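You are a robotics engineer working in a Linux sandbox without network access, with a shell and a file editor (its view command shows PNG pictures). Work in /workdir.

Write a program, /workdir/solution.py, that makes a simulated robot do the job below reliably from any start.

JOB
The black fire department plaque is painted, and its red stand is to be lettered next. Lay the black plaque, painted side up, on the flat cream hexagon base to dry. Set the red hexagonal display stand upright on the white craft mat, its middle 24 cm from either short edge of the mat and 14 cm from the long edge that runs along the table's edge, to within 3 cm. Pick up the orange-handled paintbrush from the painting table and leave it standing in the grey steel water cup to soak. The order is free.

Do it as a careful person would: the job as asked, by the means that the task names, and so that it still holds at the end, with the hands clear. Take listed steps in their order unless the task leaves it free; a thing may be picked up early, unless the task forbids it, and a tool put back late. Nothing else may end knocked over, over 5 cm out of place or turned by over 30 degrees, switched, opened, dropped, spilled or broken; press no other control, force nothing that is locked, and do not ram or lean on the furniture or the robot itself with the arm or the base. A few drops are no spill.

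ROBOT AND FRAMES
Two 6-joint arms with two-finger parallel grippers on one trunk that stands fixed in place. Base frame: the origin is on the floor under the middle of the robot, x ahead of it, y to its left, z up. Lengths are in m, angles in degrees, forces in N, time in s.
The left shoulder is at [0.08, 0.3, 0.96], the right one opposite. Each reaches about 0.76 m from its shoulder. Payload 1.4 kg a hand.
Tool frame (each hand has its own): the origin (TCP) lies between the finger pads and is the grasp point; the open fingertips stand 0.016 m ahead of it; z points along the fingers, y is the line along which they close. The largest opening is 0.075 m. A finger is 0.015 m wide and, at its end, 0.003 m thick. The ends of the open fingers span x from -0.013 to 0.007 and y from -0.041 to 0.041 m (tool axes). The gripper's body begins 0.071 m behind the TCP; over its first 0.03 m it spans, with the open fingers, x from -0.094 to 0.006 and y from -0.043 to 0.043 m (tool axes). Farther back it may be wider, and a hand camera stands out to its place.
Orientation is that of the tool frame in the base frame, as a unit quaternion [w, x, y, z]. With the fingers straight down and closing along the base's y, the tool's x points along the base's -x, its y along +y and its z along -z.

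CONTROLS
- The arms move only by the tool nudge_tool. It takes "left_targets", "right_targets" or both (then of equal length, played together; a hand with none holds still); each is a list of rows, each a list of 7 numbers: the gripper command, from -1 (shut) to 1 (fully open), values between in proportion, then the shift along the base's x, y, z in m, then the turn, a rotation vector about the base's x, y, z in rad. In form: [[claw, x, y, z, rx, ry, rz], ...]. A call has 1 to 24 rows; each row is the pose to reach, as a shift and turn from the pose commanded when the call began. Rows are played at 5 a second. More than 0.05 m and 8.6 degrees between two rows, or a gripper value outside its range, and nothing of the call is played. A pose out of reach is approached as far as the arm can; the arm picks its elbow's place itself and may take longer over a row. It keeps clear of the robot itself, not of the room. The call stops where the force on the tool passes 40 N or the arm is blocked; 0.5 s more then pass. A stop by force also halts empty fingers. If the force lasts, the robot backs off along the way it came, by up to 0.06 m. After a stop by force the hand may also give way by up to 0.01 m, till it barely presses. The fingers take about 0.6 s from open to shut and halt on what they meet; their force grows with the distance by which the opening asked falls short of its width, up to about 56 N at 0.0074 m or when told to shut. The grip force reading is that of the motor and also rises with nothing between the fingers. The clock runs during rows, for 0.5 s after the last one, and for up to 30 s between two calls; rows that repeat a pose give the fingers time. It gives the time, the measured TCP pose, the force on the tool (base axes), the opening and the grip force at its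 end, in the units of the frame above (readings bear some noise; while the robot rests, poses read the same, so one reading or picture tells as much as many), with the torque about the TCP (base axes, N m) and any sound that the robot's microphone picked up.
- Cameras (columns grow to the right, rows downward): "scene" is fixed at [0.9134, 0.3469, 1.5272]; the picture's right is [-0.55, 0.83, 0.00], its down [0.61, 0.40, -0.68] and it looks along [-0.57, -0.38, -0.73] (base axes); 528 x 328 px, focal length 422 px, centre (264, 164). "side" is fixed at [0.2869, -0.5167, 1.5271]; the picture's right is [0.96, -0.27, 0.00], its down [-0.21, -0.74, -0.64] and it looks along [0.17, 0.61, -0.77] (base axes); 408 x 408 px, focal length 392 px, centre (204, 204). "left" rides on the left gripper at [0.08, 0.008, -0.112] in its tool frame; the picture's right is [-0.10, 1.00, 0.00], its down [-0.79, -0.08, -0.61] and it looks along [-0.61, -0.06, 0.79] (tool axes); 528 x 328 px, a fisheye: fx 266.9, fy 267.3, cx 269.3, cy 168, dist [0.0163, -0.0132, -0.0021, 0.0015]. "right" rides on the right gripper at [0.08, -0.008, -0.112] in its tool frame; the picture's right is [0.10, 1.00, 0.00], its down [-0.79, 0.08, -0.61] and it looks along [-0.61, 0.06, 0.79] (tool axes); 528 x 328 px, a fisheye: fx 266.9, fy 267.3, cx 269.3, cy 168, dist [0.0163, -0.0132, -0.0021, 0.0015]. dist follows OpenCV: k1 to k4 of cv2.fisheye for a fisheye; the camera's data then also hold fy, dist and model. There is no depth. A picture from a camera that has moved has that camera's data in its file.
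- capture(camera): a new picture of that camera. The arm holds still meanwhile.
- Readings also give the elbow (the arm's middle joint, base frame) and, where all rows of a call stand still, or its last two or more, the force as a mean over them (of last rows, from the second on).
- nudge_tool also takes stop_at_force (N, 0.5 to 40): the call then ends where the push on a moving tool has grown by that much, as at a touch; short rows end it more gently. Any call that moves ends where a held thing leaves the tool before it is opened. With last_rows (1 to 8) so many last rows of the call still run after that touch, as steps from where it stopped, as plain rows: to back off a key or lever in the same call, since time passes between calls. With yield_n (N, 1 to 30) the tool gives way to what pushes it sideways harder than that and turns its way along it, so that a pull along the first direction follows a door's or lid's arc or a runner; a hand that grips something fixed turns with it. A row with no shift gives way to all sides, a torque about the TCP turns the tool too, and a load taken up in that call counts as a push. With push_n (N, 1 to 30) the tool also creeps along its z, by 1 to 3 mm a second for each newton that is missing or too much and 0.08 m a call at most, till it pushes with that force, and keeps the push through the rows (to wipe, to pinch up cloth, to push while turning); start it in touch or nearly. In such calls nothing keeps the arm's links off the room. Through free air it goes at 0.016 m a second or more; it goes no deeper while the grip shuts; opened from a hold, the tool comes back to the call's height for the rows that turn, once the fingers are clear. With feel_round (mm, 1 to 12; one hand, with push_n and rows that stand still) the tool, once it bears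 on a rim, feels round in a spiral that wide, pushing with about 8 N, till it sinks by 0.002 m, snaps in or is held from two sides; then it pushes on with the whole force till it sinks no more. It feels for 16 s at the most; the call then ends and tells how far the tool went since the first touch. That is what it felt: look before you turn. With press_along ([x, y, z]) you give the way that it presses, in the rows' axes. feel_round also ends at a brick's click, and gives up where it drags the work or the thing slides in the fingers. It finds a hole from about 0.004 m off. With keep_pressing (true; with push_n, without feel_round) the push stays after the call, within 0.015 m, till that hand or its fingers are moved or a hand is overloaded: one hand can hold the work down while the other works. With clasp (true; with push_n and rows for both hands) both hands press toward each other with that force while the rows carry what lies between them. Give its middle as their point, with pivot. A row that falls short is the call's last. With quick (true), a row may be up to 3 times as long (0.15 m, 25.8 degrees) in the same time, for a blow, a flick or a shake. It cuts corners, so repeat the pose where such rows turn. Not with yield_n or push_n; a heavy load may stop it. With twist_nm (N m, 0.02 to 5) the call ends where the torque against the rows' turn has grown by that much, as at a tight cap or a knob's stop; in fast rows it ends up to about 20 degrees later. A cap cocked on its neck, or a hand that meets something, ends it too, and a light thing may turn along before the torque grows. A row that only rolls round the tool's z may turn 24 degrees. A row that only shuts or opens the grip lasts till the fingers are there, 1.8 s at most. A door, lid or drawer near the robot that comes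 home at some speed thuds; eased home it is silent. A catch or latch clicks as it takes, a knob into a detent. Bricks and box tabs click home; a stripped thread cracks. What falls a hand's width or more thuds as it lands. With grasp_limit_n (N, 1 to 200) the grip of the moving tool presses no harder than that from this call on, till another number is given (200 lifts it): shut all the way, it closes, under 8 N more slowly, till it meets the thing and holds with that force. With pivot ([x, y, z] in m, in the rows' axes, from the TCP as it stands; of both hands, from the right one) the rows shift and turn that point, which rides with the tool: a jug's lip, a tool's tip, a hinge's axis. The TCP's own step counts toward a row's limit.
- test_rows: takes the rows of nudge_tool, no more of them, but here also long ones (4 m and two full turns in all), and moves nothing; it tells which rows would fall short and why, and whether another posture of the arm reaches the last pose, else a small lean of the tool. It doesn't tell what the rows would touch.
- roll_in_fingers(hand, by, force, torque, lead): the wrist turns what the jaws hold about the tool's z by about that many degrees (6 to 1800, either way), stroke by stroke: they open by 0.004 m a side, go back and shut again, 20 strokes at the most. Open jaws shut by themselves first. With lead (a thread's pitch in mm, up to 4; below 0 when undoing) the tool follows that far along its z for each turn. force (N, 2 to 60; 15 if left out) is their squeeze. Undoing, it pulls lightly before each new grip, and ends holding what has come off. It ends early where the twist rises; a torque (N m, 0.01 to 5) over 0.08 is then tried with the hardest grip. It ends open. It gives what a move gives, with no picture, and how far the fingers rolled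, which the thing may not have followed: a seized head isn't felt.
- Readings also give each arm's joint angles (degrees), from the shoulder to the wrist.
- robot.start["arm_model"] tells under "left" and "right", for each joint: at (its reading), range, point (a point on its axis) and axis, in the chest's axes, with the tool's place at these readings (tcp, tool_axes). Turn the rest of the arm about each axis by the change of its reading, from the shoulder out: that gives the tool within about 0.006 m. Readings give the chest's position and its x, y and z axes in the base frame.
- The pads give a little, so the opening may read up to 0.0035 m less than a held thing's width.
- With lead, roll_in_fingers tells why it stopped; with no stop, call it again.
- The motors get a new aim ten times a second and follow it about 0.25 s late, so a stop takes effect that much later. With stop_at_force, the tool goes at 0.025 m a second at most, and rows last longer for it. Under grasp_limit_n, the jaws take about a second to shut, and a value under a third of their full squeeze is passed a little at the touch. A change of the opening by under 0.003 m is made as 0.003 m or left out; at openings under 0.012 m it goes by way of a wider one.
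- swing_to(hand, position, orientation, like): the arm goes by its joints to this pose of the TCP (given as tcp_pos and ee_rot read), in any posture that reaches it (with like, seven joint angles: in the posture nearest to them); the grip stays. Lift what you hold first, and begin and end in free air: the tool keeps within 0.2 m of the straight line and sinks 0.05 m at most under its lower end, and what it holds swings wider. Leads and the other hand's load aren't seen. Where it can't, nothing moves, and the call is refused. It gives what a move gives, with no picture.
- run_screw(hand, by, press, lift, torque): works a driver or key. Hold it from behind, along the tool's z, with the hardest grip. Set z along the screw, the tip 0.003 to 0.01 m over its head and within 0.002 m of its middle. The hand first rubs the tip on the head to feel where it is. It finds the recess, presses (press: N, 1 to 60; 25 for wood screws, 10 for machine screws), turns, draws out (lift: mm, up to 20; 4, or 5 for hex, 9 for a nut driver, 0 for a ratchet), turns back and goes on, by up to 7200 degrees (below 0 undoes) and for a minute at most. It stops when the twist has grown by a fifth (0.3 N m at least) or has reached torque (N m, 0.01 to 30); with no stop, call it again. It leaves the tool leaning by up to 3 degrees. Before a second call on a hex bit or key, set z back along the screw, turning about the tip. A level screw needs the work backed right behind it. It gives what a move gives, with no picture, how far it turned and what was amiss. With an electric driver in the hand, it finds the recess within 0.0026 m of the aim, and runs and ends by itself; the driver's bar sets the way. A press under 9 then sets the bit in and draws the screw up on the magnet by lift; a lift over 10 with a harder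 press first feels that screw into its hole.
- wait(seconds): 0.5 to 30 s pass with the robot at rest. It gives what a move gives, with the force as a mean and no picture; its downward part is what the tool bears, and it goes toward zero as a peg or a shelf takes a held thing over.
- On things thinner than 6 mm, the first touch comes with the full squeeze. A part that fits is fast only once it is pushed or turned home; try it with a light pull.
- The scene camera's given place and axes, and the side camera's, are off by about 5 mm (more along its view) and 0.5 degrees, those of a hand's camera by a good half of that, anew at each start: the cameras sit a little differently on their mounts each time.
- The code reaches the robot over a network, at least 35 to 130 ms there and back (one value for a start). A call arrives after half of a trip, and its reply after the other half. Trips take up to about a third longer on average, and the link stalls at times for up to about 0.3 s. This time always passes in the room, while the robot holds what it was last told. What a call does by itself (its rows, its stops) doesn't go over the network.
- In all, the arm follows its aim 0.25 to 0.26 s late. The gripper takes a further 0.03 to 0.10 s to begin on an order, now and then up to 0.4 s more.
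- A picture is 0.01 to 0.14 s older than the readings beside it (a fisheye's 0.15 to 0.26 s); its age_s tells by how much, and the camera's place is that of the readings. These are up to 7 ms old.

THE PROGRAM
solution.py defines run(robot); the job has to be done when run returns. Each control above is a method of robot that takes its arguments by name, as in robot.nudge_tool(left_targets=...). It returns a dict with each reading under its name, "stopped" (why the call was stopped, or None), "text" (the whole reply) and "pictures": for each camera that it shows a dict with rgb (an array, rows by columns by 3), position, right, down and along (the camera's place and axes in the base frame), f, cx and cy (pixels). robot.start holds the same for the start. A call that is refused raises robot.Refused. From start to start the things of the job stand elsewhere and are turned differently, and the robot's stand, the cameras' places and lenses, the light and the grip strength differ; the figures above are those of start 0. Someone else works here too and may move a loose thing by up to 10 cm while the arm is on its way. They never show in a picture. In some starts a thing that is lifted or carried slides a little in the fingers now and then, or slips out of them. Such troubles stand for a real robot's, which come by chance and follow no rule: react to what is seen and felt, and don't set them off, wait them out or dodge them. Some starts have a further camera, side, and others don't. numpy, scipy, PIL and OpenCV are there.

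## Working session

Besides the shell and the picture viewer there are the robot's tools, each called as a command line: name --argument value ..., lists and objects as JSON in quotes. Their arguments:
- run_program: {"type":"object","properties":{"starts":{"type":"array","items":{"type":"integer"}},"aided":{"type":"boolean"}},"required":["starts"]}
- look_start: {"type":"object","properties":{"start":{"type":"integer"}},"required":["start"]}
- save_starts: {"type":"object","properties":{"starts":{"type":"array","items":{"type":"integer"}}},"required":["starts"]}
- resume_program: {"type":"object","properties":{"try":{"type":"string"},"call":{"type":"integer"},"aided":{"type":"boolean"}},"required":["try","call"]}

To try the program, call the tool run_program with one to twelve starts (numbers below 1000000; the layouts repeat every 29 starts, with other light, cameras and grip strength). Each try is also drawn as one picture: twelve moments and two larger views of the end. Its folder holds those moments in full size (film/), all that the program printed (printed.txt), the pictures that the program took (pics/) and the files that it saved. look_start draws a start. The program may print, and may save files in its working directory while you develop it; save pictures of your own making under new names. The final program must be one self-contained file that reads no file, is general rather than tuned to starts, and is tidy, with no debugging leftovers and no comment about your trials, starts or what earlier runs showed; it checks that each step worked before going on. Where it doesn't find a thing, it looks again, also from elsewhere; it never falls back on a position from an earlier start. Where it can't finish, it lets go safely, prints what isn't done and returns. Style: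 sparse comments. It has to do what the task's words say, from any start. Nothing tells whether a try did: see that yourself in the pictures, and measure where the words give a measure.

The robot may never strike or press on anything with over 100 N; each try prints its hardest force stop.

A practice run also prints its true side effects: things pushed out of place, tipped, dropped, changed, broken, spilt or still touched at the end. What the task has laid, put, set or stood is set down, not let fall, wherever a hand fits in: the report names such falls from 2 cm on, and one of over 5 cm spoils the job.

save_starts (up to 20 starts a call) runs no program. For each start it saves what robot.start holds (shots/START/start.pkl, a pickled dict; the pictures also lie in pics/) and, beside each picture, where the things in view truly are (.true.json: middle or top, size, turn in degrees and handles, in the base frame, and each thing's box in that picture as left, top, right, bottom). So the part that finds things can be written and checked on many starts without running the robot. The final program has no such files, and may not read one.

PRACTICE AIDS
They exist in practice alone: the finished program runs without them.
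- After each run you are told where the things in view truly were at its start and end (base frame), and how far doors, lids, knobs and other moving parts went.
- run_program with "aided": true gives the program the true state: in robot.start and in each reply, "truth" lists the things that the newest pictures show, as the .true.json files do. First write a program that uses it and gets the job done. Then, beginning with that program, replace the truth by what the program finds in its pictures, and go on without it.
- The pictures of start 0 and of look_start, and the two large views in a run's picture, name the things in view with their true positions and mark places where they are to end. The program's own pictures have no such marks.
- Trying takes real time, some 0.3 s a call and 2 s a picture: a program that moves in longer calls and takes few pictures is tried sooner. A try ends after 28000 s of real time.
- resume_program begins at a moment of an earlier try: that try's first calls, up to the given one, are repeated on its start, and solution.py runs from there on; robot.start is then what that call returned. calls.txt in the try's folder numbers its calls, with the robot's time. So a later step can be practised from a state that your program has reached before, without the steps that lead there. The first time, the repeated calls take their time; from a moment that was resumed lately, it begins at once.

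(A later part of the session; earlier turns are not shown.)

```bash
cd /workdir && sed -n 1050,1560p solution.py
```

```text
def holds_for(name, relay=False):
    """Ways to hold a thing, as tool poses in its own frame, and how awkward each one is."""
    if name == "brush":
        places = [0, 0.025, -0.025, -0.05, 0.045, -0.07] if relay else [-0.04, -0.055]
        skews = np.array([0, -13, 13, -25, 25] if relay else [0]) * DEG
        heading, skew, lean, x = grid([0, np.pi], skews, np.arange(-30, 41, 10) * DEG, places)
        return pinch(heading + skew, lean, along(x, [1, 0, 0])), 1.2 * lean ** 2 + 6 * abs(x - x[0]) + 1.5 * abs(skew)
    if name == "plaque":
        heading, lean, y = grid([np.pi / 2, -np.pi / 2], np.arange(-10, 41, 5) * DEG, [0, 0.022, -0.022])
        return pinch(heading, lean, along(y, [0, 1, 0])), 2 * lean ** 2 + 40 * abs(y)
    heading, lean = grid([np.pi / 2, -np.pi / 2], np.arange(-10, 46, 5) * DEG)
    R = downward(heading, lean)
    return pose(R, 0.062 * UP - turned(R, [-0.005, 0, -0.004])), (lean - 10 * DEG) ** 2


def squared(thing, tool):
    """The thing's pose once the closing jaws have turned it square to themselves."""
    jaws = (inv(thing) @ tool)[..., :3, 1]
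    pivot = pose(np.eye(3), apply(tool, FINGER_END).mean(-2))
    return pivot @ flat_pose(along(wrap(np.arctan2(jaws[..., 1], jaws[..., 0]), np.pi / 2), UP)) @ inv(pivot) @ thing


def hover(T, height):
    """Above a grasp and a little behind it, where the camera sees the thing clear of the fingers."""
    behind = unit(np.cross(UP, T[..., :3, 1]))
    return shifted(T, height * (UP + 0.3 * behind))


def level_goals(x, y, z, posts):
    return Goals(flat_pose(np.column_stack(grid(x, y, np.arange(0, 360, 10) * DEG)), z), 0, 0.028, posts)


def stand_goals(posts):
    """The stand's spot, or one close by if something else is in the way."""
    spots = np.column_stack(grid(*(np.linspace(-0.018, 0.018, 9) + a for a in STAND_GOAL), 0))
    room = np.min([post_gap(spots, np.array(post)) for post in posts], 0) - STAND_RADIUS
    best = np.argmin(4 * short_of(room, 0.015) + (length(spots[:, :2] - STAND_GOAL) / 0.025) ** 2)
    if room[best] < -0.004:
        raise Trouble("the stand's place is not free")
    return level_goals(*spots[best], posts)


def cup_goals(cup, posts):
    toward, slant, spin = grid(np.arange(0, 360, 30) * DEG, np.array([10, 16, 22]) * DEG, np.arange(0, 360, 15) * DEG)
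    poses = brush_on_tip(cup, toward, slant, spin, 0.6 * CUP_RIM * np.tan(slant))
    return Goals(poses, 8 * (slant - 18 * DEG) ** 2, 0.115, posts)


def relay_goals(arms, onward):
    """Places on the mat's free middle for the brush, each with the cost of going on from there."""
    places = grid(np.arange(0, 0.15, 0.035), np.arange(-0.09, 0.04, 0.03), np.arange(0, 360, 20) * DEG)
    poses = flat_pose(np.column_stack(places))
    points = apply(poses, LOADS["brush"][:, :3])
    inside = -box_gap(points[..., :2], [-0.07, -0.16], [0.215, 0.16])
    poses = poses[np.min([inside] + [post_gap(points, np.array(p)) for p in onward.posts], (0, 2)) > 0.015]
    costs = np.full(len(poses), np.inf)
    for arm, (hold, awkward) in product(arms, zip(*holds_for("brush"))):
        last = placing_costs(arm, "brush", hold, onward).min()
        if last < 3:
            costs = np.minimum(costs, last + awkward + grasp_costs(arm, "brush", poses @ hold, onward.posts))
    return Goals(poses, costs, 0.028, onward.posts)


def grasp_costs(arm, name, T, posts):
    gap = APPROACH_GAP[name]
    cost = arm.strain(T, posts, gap)
    some = np.isfinite(cost)
    cost[some] += 0.7 * np.maximum(*(arm.strain(hover(T[some], height), posts, gap) for height in (0.028, 0.055)))
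    return cost


def placing_costs(arm, name, hold, goals):
    T, gap = goals.poses @ hold, APPROACH_GAP[name]
    cost = arm.strain(T, goals.posts, gap)
    some = np.isfinite(cost)
    cost[some] += 0.5 * arm.strain(shifted(T[some], UP * goals.rise), goals.posts, gap)
    return cost + goals.costs


def plan_placing(arm, name, hold, start, goals):
    """The cheapest way to put down a thing that is held so, coming from the tool pose `start`."""
    swing = arm.joints_for(goals.poses @ hold) - arm.joints_for(start)
    cost = placing_costs(arm, name, hold, goals) + 0.05 * length(swing) ** 2
    return Carry(cost.min(), arm, hold, goals.poses[cost.argmin()])


def plan_carry(arms, name, thing, posts, goals, relay=False):
    """The cheapest way to pick the thing up and take it to one of the goals."""
    holds, awkward = holds_for(name, relay)
    grasps = thing @ holds
    gripped = squared(thing, grasps)
    swept = gap_to_all(apply(gripped, LOADS[name][:, :3]), posts).min(-1)
    awkward = awkward + 6 * short_of(swept, 0.015) * (apart(thing, gripped) > 0.005)
    best = Carry(np.inf, None, None, None)
    for arm in arms:
        first = grasp_costs(arm, name, grasps, posts) + awkward
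        for k in np.argsort(first):
            if first[k] >= best.cost or not len(goals.poses):
                break
            carry = plan_placing(arm, name, inv(gripped[k]) @ grasps[k], grasps[k], goals)
            if first[k] + carry.cost < best.cost:
                best = carry._replace(cost=first[k] + carry.cost, hold=holds[k])
    return best


# ---------------------------------------------------------------- the job

TASKS = {"plaque": "laying the plaque on the base", "brush": "standing the brush in the cup",
         "stand": "setting the stand on its place on the mat"}
GRIP_FORCE = {"plaque": 25, "stand": 18, "brush": 25}
HELD_WIDTH = {"plaque": (0.055, 0.065), "stand": (0.022, 0.036), "brush": (0.0015, 0.011)}
BULK = {"plaque": (0.045, PLAQUE[2]), "base": (BASE_RADIUS, BASE_HEIGHT),
        "stand": (STAND_RADIUS, STAND_HEIGHT), "cup": (CUP_RADIUS, CUP_RIM)}
HANGS_LOWER = {"plaque": 0.02, "stand": 0.04, "brush": 0.02}
SEEN_IN_HAND, TOO_COSTLY, TRIES = 0.2, 6, 5

# First looks of each hand: target, turn aside, and whether the fingers are to show against the mat.
SURVEY = {"left": [(0, 0, 0, False), (0, 0, 0.2, True), (0.07, 0.06, 0.6, False), (-0.03, 0.08, -0.2, False)],
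          "right": [(0.1, 0, 0, False), (0.04, 0, 0.2, True), (0.25, -0.04, 0, False), (0.34, -0.05, 1, False)]}
LOOKOUTS = [(0.02, -0.03), (0.2, -0.06), (0.38, -0.07), (0.08, 0.08), (-0.12, 0.06)]


class Watch:
    """Both arms, the fixed cameras, and what they have seen of the things."""

    def __init__(self, robot):
        self.robot, self.at, self.votes, self.cameras = robot, {}, dict.fromkeys(KINDS, 0), {}
        self.arms = [Arm(robot, side) for side in ("left", "right")]

    def attempt(self, action, *args):
        """Run an action; False, with the reason printed, if it did not work."""
        try:
            action(*args)
        except (Trouble, ValueError, self.robot.Refused) as trouble:
            print(f"Trouble: {trouble}")
            return False
        return True

    def other(self, arm):
        return self.arms[arm is self.arms[0]]

    def soaking(self):
        return "brush" in self.at and not lying(self.at["brush"])

    def posts(self, *but):
        """The things on the table as upright cylinders (x, y, radius, height)."""
        but += tuple(arm.held for arm in self.arms)
        at = {name: T for name, T in self.at.items() if name not in but}
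        posts = [[*T[:2, 3], BULK[name][0], T[2, 3] + BULK[name][1]] for name, T in at.items() if name in BULK]
        if "brush" in at and self.soaking():
            posts.append([*self.at["cup"][:2, 3], 0.09, 0.16])
        elif "brush" in at:
            posts += [[x, y, 0.01, 0.009] for x, y, _ in on_brush(at["brush"], np.linspace(-0.08, 0.08, 6))]
        return posts

    def in_the_way(self, arm):
        other = self.other(arm)
        return self.posts() + ([] if other.parked else other.as_posts(other.tool))

    def park(self, arm):
        if not arm.parked:
            arm.travel(arm.rest, self.in_the_way(arm))

    def place_mat(self):
        names = [camera for camera in ("scene", "side") if camera in self.robot.start["pictures"]]
        views = {camera: View(self.robot.capture(camera=camera)["pictures"][camera]) for camera in names}
        for z in TABLE_HEIGHTS:
            fits = {camera: find_mat(view, z) for camera, view in views.items()}
            mats = np.array([mat for mat, _, matched in fits.values() if matched > MAT_MATCHED])
            if len(mats):
                mat = nudged(mats[0], step_between(mats[0], mats).mean(0))
                for arm in self.arms:
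                    arm.mat = mat
                for camera, (_, T, matched) in fits.items():
                    self.cameras[camera] = (T, matched) if matched > MAT_MATCHED else (inv(mat) @ views[camera].told, 0)
                return True
        return False

    def fixed_views(self):
        views = []
        for camera, (T, matched) in self.cameras.items():
            view = View(self.robot.capture(camera=camera)["pictures"][camera])
            view.T = T
            for arm in self.arms:
                view.hide(arm.body())
            fit = fit_camera(view, T, inv(self.arms[0].mat) @ view.told, belief_of(0.03, 1 * DEG), [5, 4, 3, 2, 2])
            view.T, matched = self.cameras[camera] = max((T, matched), fit[:2], key=lambda f: f[1])
            if matched > MAT_MATCHED:
                views.append(view)
        return views

    def look(self, arm):
        view = arm.look()
        view.hide(self.other(arm).body())
        return view

    def survey(self):
        """Find the mat, calibrate both arms on it and get a first idea of where the things are."""
        for _ in range(3):
            for arm, outward in zip(self.arms, (0.04, -0.04)):
                arm.slide(shifted(arm.tool, [0, outward, 0.06]), 0.02)
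            if self.place_mat():
                break
        else:
            raise Trouble("the mat is not to be seen")
        views = []
        for arm in self.arms:
            for x, y, aside, fingers in SURVEY[arm.side]:
                cost, T = arm.viewpoint(np.array([x, y, 0]), [], aside, *((0.27, [-2]) if fingers else ()))
                if cost < TOO_COSTLY and self.attempt(arm.travel, T, [LOW_THINGS]):
                    views.append(self.look(arm))
            self.attempt(arm.travel, arm.rest, [LOW_THINGS])
        views += self.fixed_views()
        for name in KINDS:
            self.spot(name, views)

    def spot(self, name, views, reach=None):
        """Note where these views show the thing, if need be within reach of its last place; False if nowhere."""
        kind, last = KINDS[name], self.at.get(name)
        fits = search(name, views, around(last, reach) if reach else WORKTOP)
        if name == "plaque" and "base" in self.at:
            if not reach:
                fits += search(name, views, around(self.at["base"], 0.04), BASE_HEIGHT)
            props = np.vstack([apply(T, TOPS[low]) for low, T in self.at.items() if low in TOPS and lying(T)])
            raised = [propped(T, props) for T, _ in fits]
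            fits += [follow_up(name, views, T, STAGES[1:]) for T in raised if 0.002 < T[2, 3] < BASE_HEIGHT - 0.0005]
        if name == "brush" and "cup" in self.at and not reach:
            fits.append(search_cup(views, self.at["cup"]))
        if last is not None and lying(last):
            fits.append(follow_up(name, views, last, STAGES[2:]))
        poses, scores = (np.array(a) for a in zip(*fits))
        bonus = 0 if last is None else kind.trust * np.exp(-(length(poses[:, :3, 3] - last[:3, 3]) / 0.01) ** 2)
        best = np.argmax(scores + bonus)
        seen = (scores + bonus / 2)[best] > kind.sure
        if seen and lying(poses[best]):
            self.at[name], self.votes[name] = oriented(name, views, poses[best], last, self.votes[name])
        elif seen:
            self.at[name] = poses[best]
        return seen

    def over_base(self, T, within):
        return "base" in self.at and length(T[:2, 3] - self.at["base"][:2, 3]) < within

    def inspect(self, target, aside):
        """Views of a point from the free hand that gets there best and from the fixed cameras."""
        options = [(*arm.viewpoint(target, self.posts(), aside), arm) for arm in self.arms]
        cost, T, arm = min(options, key=lambda option: option[0] + 0.3 * option[2].parked)
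        arm.gap = OPEN
        if cost < TOO_COSTLY and self.attempt(self.park, self.other(arm)) and self.attempt(arm.travel, T, self.posts()):
            return [self.look(arm)] + self.fixed_views()
        return self.fixed_views()

    def find(self, name):
        """Look from more and more places until the thing is seen from close by."""
        lookouts = [np.array([x, y, 0]) for x, y in LOOKOUTS]
        if name in self.at:
            lookouts = [self.at[name][:3, 3]] * 2 + lookouts
        for aside in np.resize([0, 0.7, -0.7], 9):
            target, lookouts = lookouts[0], lookouts[1:] + lookouts[:1]
            views = self.inspect(target, aside)
            if self.spot(name, views):
                if length(self.at[name][:2, 3] - target[:2]) > 0.04:
                    lookouts.insert(0, self.at[name][:3, 3])
                elif right_way_up(name, views, self.at[name]):
                    return
        raise Trouble(f"the {name} is not to be seen, or not the right way up")


class Job(Watch):
    """The three steps, each one checked by eye and tried again if it did not work."""

    def __init__(self, robot):
        super().__init__(robot)
        self.done = set()

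    def is_done(self, name):
        T = self.at[name]
        if name == "plaque":
            return T[2, 3] > BASE_HEIGHT - 0.002 and self.over_base(T, 0.018)
        return self.soaking() if name == "brush" else length(T[:2, 3] - STAND_GOAL) < 0.026

    def plan(self, name, goals, relay=False):
        return plan_carry(self.arms, name, self.at[name], self.posts(name), goals, relay)

    def pick(self, name, carry):
        """Close in on the thing, looking again at each stage, then grip and lift it."""
        cost, arm, hold, _ = carry
        if cost > TOO_COSTLY:
            raise Trouble(f"the {name} is out of reach")
        self.park(self.other(arm))
        arm.gap = APPROACH_GAP[name]
        arm.travel(hover(self.at[name] @ hold, 0.06), self.posts())
        self.check_unmoved(arm, name, 0.015)
        arm.slide(hover(self.at[name] @ hold, 0.028))
        self.check_unmoved(arm, name, 0.01, name == "brush")
        grasp = self.at[name] @ hold
        if name == "stand":
            for height in (0.02, 0.008, 0):
                arm.slide(shifted(grasp, UP * height))
        elif arm.touch_down(grasp, 0.003, 0.009 if self.at[name][2, 3] < 0.002 else 0.001) > 0.006:
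            raise Trouble(f"something is in the way beside the {name}")
        self.check_unmoved(arm, name, 0.012, name == "brush")
        arm.set_jaws(0, GRIP_FORCE[name])
        self.at[name] = squared(self.at[name], arm.tool)
        arm.held, arm.hold, arm.secure = name, inv(self.at[name]) @ arm.tool, True
        self.check_hold(arm)
        arm.slide(shifted(grasp, UP * 0.025), 0.008)
        self.check_hold(arm)

    def check_unmoved(self, arm, name, within, may_be_hidden=False):
        last = self.at[name]
        seen = self.spot(name, [self.look(arm)], 0.13)
        if not (seen or may_be_hidden) or apart(last, self.at[name]) > within:
            raise Trouble(f"the {name} is not where it was")

    def check_hold(self, arm):
        if not HELD_WIDTH[arm.held][0] < arm.opening < HELD_WIDTH[arm.held][1]:
            raise Trouble(f"the {arm.held} is not right in the fingers")

    def bring_over(self, arm, goals):
        """Carry the held thing to just above the handiest of the goals, and give that one."""
        cost, _, _, placing = plan_placing(arm, arm.held, arm.hold, arm.tool, goals)
        if cost > TOO_COSTLY:
            raise Trouble(f"the {arm.held} cannot be put down as it is held")
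        arm.travel(shifted(placing @ arm.hold, UP * goals.rise), self.in_the_way(arm), lying(placing), 0.018)
        self.check_hold(arm)
        if arm.held != "brush":
            T, score = follow_up(arm.held, [self.look(arm)], arm.tool @ inv(arm.hold))
            if score > SEEN_IN_HAND:
                arm.hold = inv(T) @ arm.tool
        return placing

    def watch(self, arm, target, goal):
        """Bring the idle hand to where it sees the target while the other one works at the goal."""
        watcher = self.other(arm)
        posts = self.posts() + arm.as_posts(arm.tool) + arm.as_posts(goal)
        cost, T = watcher.viewpoint(target, posts)
        if cost < TOO_COSTLY:
            watcher.travel(T, posts)

    def second_opinion(self, arm):
        return [self.look(self.other(arm))] + self.fixed_views()

    def let_go(self, arm, z=0.0):
        """Open the fingers and take the hand away from the thing, which is at rest."""
        name, T = arm.held, arm.tool @ inv(arm.hold)
        arm.set_jaws(min(OPEN, arm.opening + 0.008))
        arm.set_jaws(APPROACH_GAP[name])
        arm.held = None
        if lying(T):
            self.at[name] = flat_pose(place_of(T), z)
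            arm.rise(0.02, 0.008)
            arm.slide(hover(arm.tool, 0.045))
        else:
            self.at[name] = T
            arm.slide(shifted(arm.tool, -0.05 * arm.tool[:3, 2] + 0.01 * UP), 0.01)
            arm.rise(0.07)

    def put_down(self, arm, placing):
        """Lower the held thing until it bears on its support, and let it go."""
        goal = placing @ arm.hold
        self.attempt(arm.touch_down, goal, 0.008)
        if not -0.008 < (arm.tool - goal)[2, 3] < HANGS_LOWER[arm.held]:
            raise Trouble(f"the {arm.held} did not come to rest where it should")
        self.check_hold(arm)
        self.let_go(arm, placing[2, 3])

    def lay_plaque(self):
        def goals():
            return level_goals(*self.at["base"][:2, 3], BASE_HEIGHT, self.posts("plaque", "base"))

        if self.at["plaque"][2, 3] < 0.002 or not self.over_base(self.at["plaque"], 0.08):
            self.find("base")
        carry = self.plan("plaque", goals())
        self.pick("plaque", carry)
        arm = carry.arm
        for looks in range(3):
            placing = self.bring_over(arm, goals())
            self.watch(arm, placing[:3, 3], placing @ arm.hold)
            seen = self.spot("base", self.second_opinion(arm), 0.13)
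            self.park(self.other(arm))
            if not seen and looks:
                raise Trouble("the base is not where it was")
            if self.over_base(placing, 0.012):
                placing = pose(placing[:3, :3], self.at["base"][:3, 3] + UP * BASE_HEIGHT)
                return self.put_down(arm, placing)
        raise Trouble("the base keeps moving")

    def set_stand(self):
        goals = stand_goals(self.posts("stand"))
        carry = self.plan("stand", goals)
        self.pick("stand", carry)
        self.put_down(carry.arm, self.bring_over(carry.arm, goals))

    def soak_brush(self):
        def goals():
            return cup_goals(self.at["cup"], self.posts("brush"))

        self.find("cup")
        carry = self.plan("brush", goals())
        if carry.cost > 1.2:
            stops = relay_goals(self.arms, goals())
            relay = self.plan("brush", stops, True)
            if relay.cost < carry.cost + 0.5:
                self.pick("brush", relay)
                self.put_down(relay.arm, self.bring_over(relay.arm, stops))
                carry = self.plan("brush", goals())
        self.pick("brush", carry)
        arm = carry.arm
        for _ in range(4):
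            placing, cup = self.bring_over(arm, goals()), self.at["cup"]
            self.watch(arm, cup[:3, 3] + 0.09 * UP, placing @ arm.hold)
            inside = self.dip(arm, placing, cup)
            self.attempt(self.park, self.other(arm))
            if inside:
                return self.let_go(arm)
        raise Trouble("the brush does not get into the cup")

    def dip(self, arm, placing, cup):
        """Lower the brush to the cup's floor; False, with the brush above the cup, if it would miss."""
        views, above = self.second_opinion(arm), arm.tool
        T, score = search_hand(views, above, arm.hold)
        if score > SEEN_IN_HAND:
            arm.hold = inv(T) @ above
        self.spot("cup", views, 0.13)
        placing = shifted(placing, self.at["cup"][:3, 3] - cup[:3, 3])
        goal, cup = placing @ arm.hold, self.at["cup"]
        if apart(shifted(goal, UP * (above - goal)[2, 3]), above) > 0.025:
            return False
        arm.settle(shifted(goal, UP * 0.11), 0.003)
        arm.slide(shifted(goal, UP * 0.05))
        height = arm.touch_down(goal, 0.008, 0.015)
        self.check_hold(arm)
        self.spot("cup", self.second_opinion(arm), 0.13)
        if height < 0.03 and apart(cup, self.at["cup"]) < 0.02:
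            return True
        arm.slide(above)
        return False

    def put_back(self, arm):
        """Take the held thing back to where it came from."""
        origin = self.at[arm.held]
        goal = origin @ arm.hold
        if apart(arm.tool, goal) > 0.01:
            if length(arm.tool[:2, 3] - goal[:2, 3]) > 0.01:
                self.attempt(self.park, self.other(arm))
                arm.rise(0.12 if arm.held == "brush" and 0.06 < arm.tool[2, 3] < 0.2 else 0.02)
                arm.travel(shifted(goal, UP * 0.028), self.in_the_way(arm), arm.held != "brush", 0.018)
            arm.touch_down(goal, 0.008)
        self.let_go(arm, origin[2, 3])

    def put_down_here(self, arm):
        """Lower the held thing onto whatever is under it."""
        points, radii = apply(arm.tool, arm.load[:, :3]), arm.load[:, 3]
        under = [post[3] for post in self.posts() if (length(points[:, :2] - post[:2]) < post[2] + radii).any()]
        self.attempt(arm.touch_down, shifted(arm.tool, UP * (max(under, default=0) - min(points[:, 2] - radii))), 0.008)
        self.let_go(arm)

    def recover(self):
        """Get both hands empty and clear of the table."""
        for arm in self.arms:
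            for _ in range(3):
                if arm.held and self.attempt(arm.set_jaws, 0) and arm.opening < HELD_WIDTH["brush"][0]:
                    arm.held = None
                if arm.held:
                    self.attempt(self.put_back if arm.secure else self.put_down_here, arm)
                    arm.secure = False
            if arm.tool[2, 3] < 0.1:
                self.attempt(arm.rise, 0.05, 0.012)

    def see_to(self, name, step):
        """Work on one thing until it is seen in its place; True if that took any work."""
        self.done.discard(name)
        for tries in range(TRIES + 1):
            if not self.attempt(self.find, name):
                break
            if self.is_done(name):
                self.done.add(name)
                return tries > 0
            if tries < TRIES and not self.attempt(step):
                self.recover()
        return False

    def work(self):
        """Go round the steps until a round finds nothing more to do."""
        self.survey()
        steps = {"plaque": self.lay_plaque, "brush": self.soak_brush, "stand": self.set_stand}
        for _ in range(4):
            if not sum(self.see_to(name, step) for name, step in steps.items()):
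                return

    def finish(self):
        if self.cameras:
            self.recover()
            for arm in self.arms:
                self.attempt(self.park, arm)
        for name, task in TASKS.items():
            if name not in self.done:
                print(f"Not done: {task}")


def run(robot):
    job = Job(robot)
    try:
        job.attempt(job.work)
    finally:
        job.finish()
```

View /workdir/runs/021_start101/film.png

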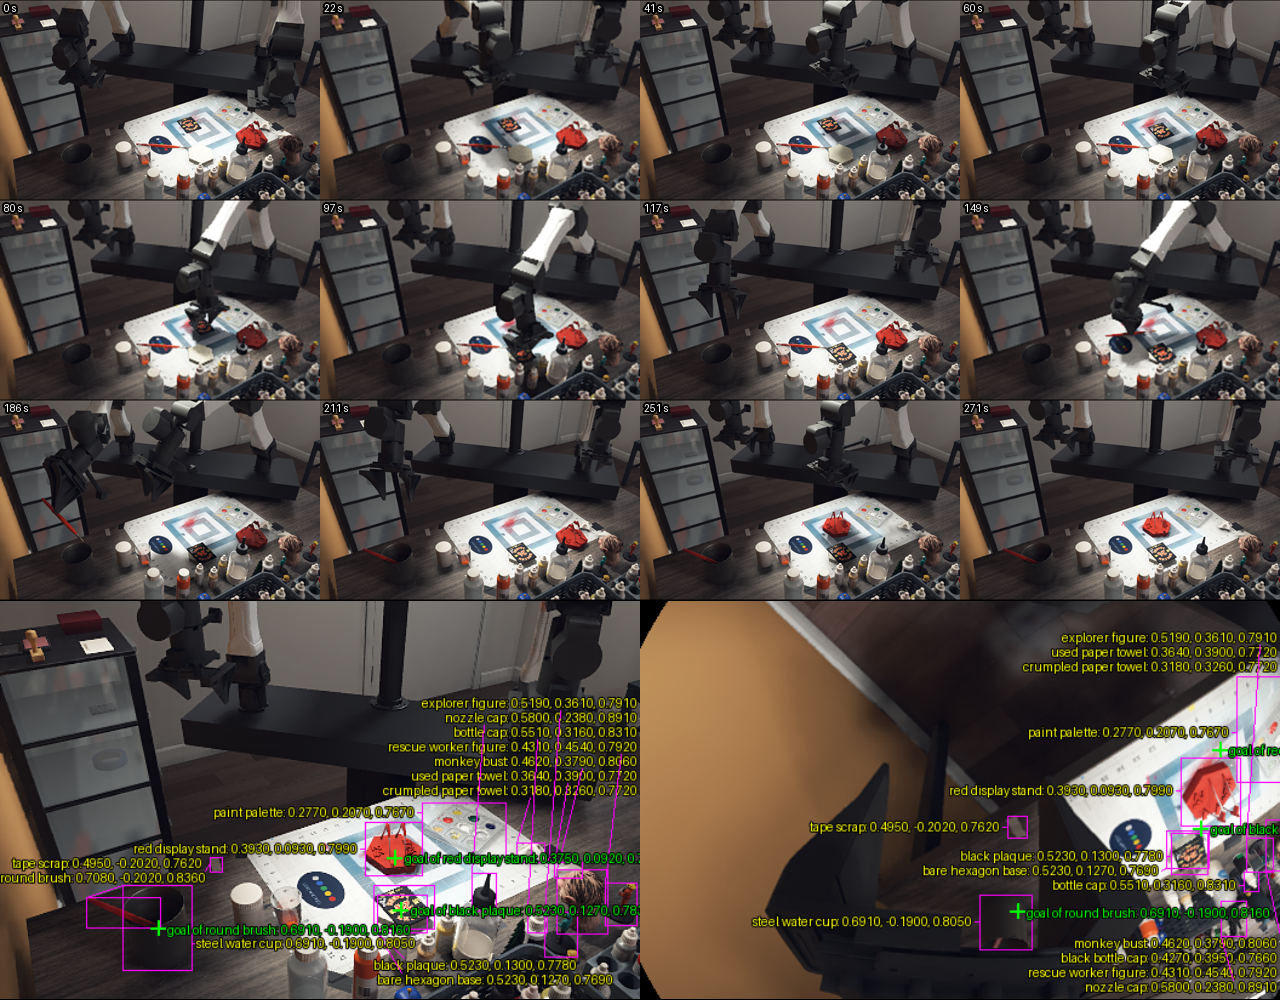

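```bash
cd /workdir && tail -60 runs/021_start101/calls.txt | cut -c1-260; ls runs/021_start101/pics | tail -30; ls runs/021_start101/film
```

```text
138 194.1 s nudge_tool
139 195.1 s nudge_tool
140 196.1 s nudge_tool
141 196.2 s capture
142 196.4 s capture
143 196.5 s capture
144 200.6 s nudge_tool
145 202.0 s nudge_tool
146 203.9 s nudge_tool
147 205.9 s nudge_tool
148 207.5 s nudge_tool
149 210.4 s nudge_tool
150 210.5 s capture
151 210.7 s capture
152 210.8 s capture
153 214.5 s nudge_tool
154 216.5 s nudge_tool
155 216.6 s capture
156 216.8 s capture
157 216.9 s capture
158 220.6 s nudge_tool
159 220.8 s capture
160 222.3 s nudge_tool
161 222.4 s capture
162 223.5 s nudge_tool
163 224.6 s nudge_tool
164 225.6 s nudge_tool
165 225.7 s capture
166 228.8 s nudge_tool
167 230.4 s nudge_tool
168 233.7 s nudge_tool
169 233.8 s capture
170 235.1 s nudge_tool
171 236.3 s nudge_tool
172 237.5 s nudge_tool
173 238.5 s nudge_tool
174 239.6 s nudge_tool
175 241.8 s nudge_tool
176 243.2 s nudge_tool
177 244.7 s nudge_tool
178 246.1 s nudge_tool
179 247.7 s nudge_tool
180 251.2 s nudge_tool
181 251.3 s capture
182 251.5 s capture
183 251.6 s capture
184 253.9 s nudge_tool
185 254.1 s capture
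186 254.2 s capture
187 254.4 s capture
188 258.1 s nudge_tool
189 261.5 s nudge_tool
190 261.6 s capture
191 261.8 s capture
192 261.9 s capture
193 266.1 s nudge_tool
194 266.2 s capture
195 266.4 s capture
196 266.5 s capture
197 270.7 s nudge_tool
185_left.json
185_left.png
189_left.json
189_left.png
194_left.json
194_left.png
207_left.json
207_left.png
208_scene.json
208_scene.png
209_side.json
209_side.png
211_left.json
211_left.png
212_scene.json
212_scene.png
213_side.json
213_side.png
216_right.json
216_right.png
217_scene.json
217_scene.png
218_side.json
218_side.png
220_right.json
220_right.png
221_scene.json
221_scene.png
222_side.json
222_side.png
00_0s.png
01_22s.png
02_41s.png
03_60s.png
04_80s.png
05_97s.png
06_117s.png
07_149s.png
08_186s.png
09_211s.png
10_251s.png
11_271s.png
```

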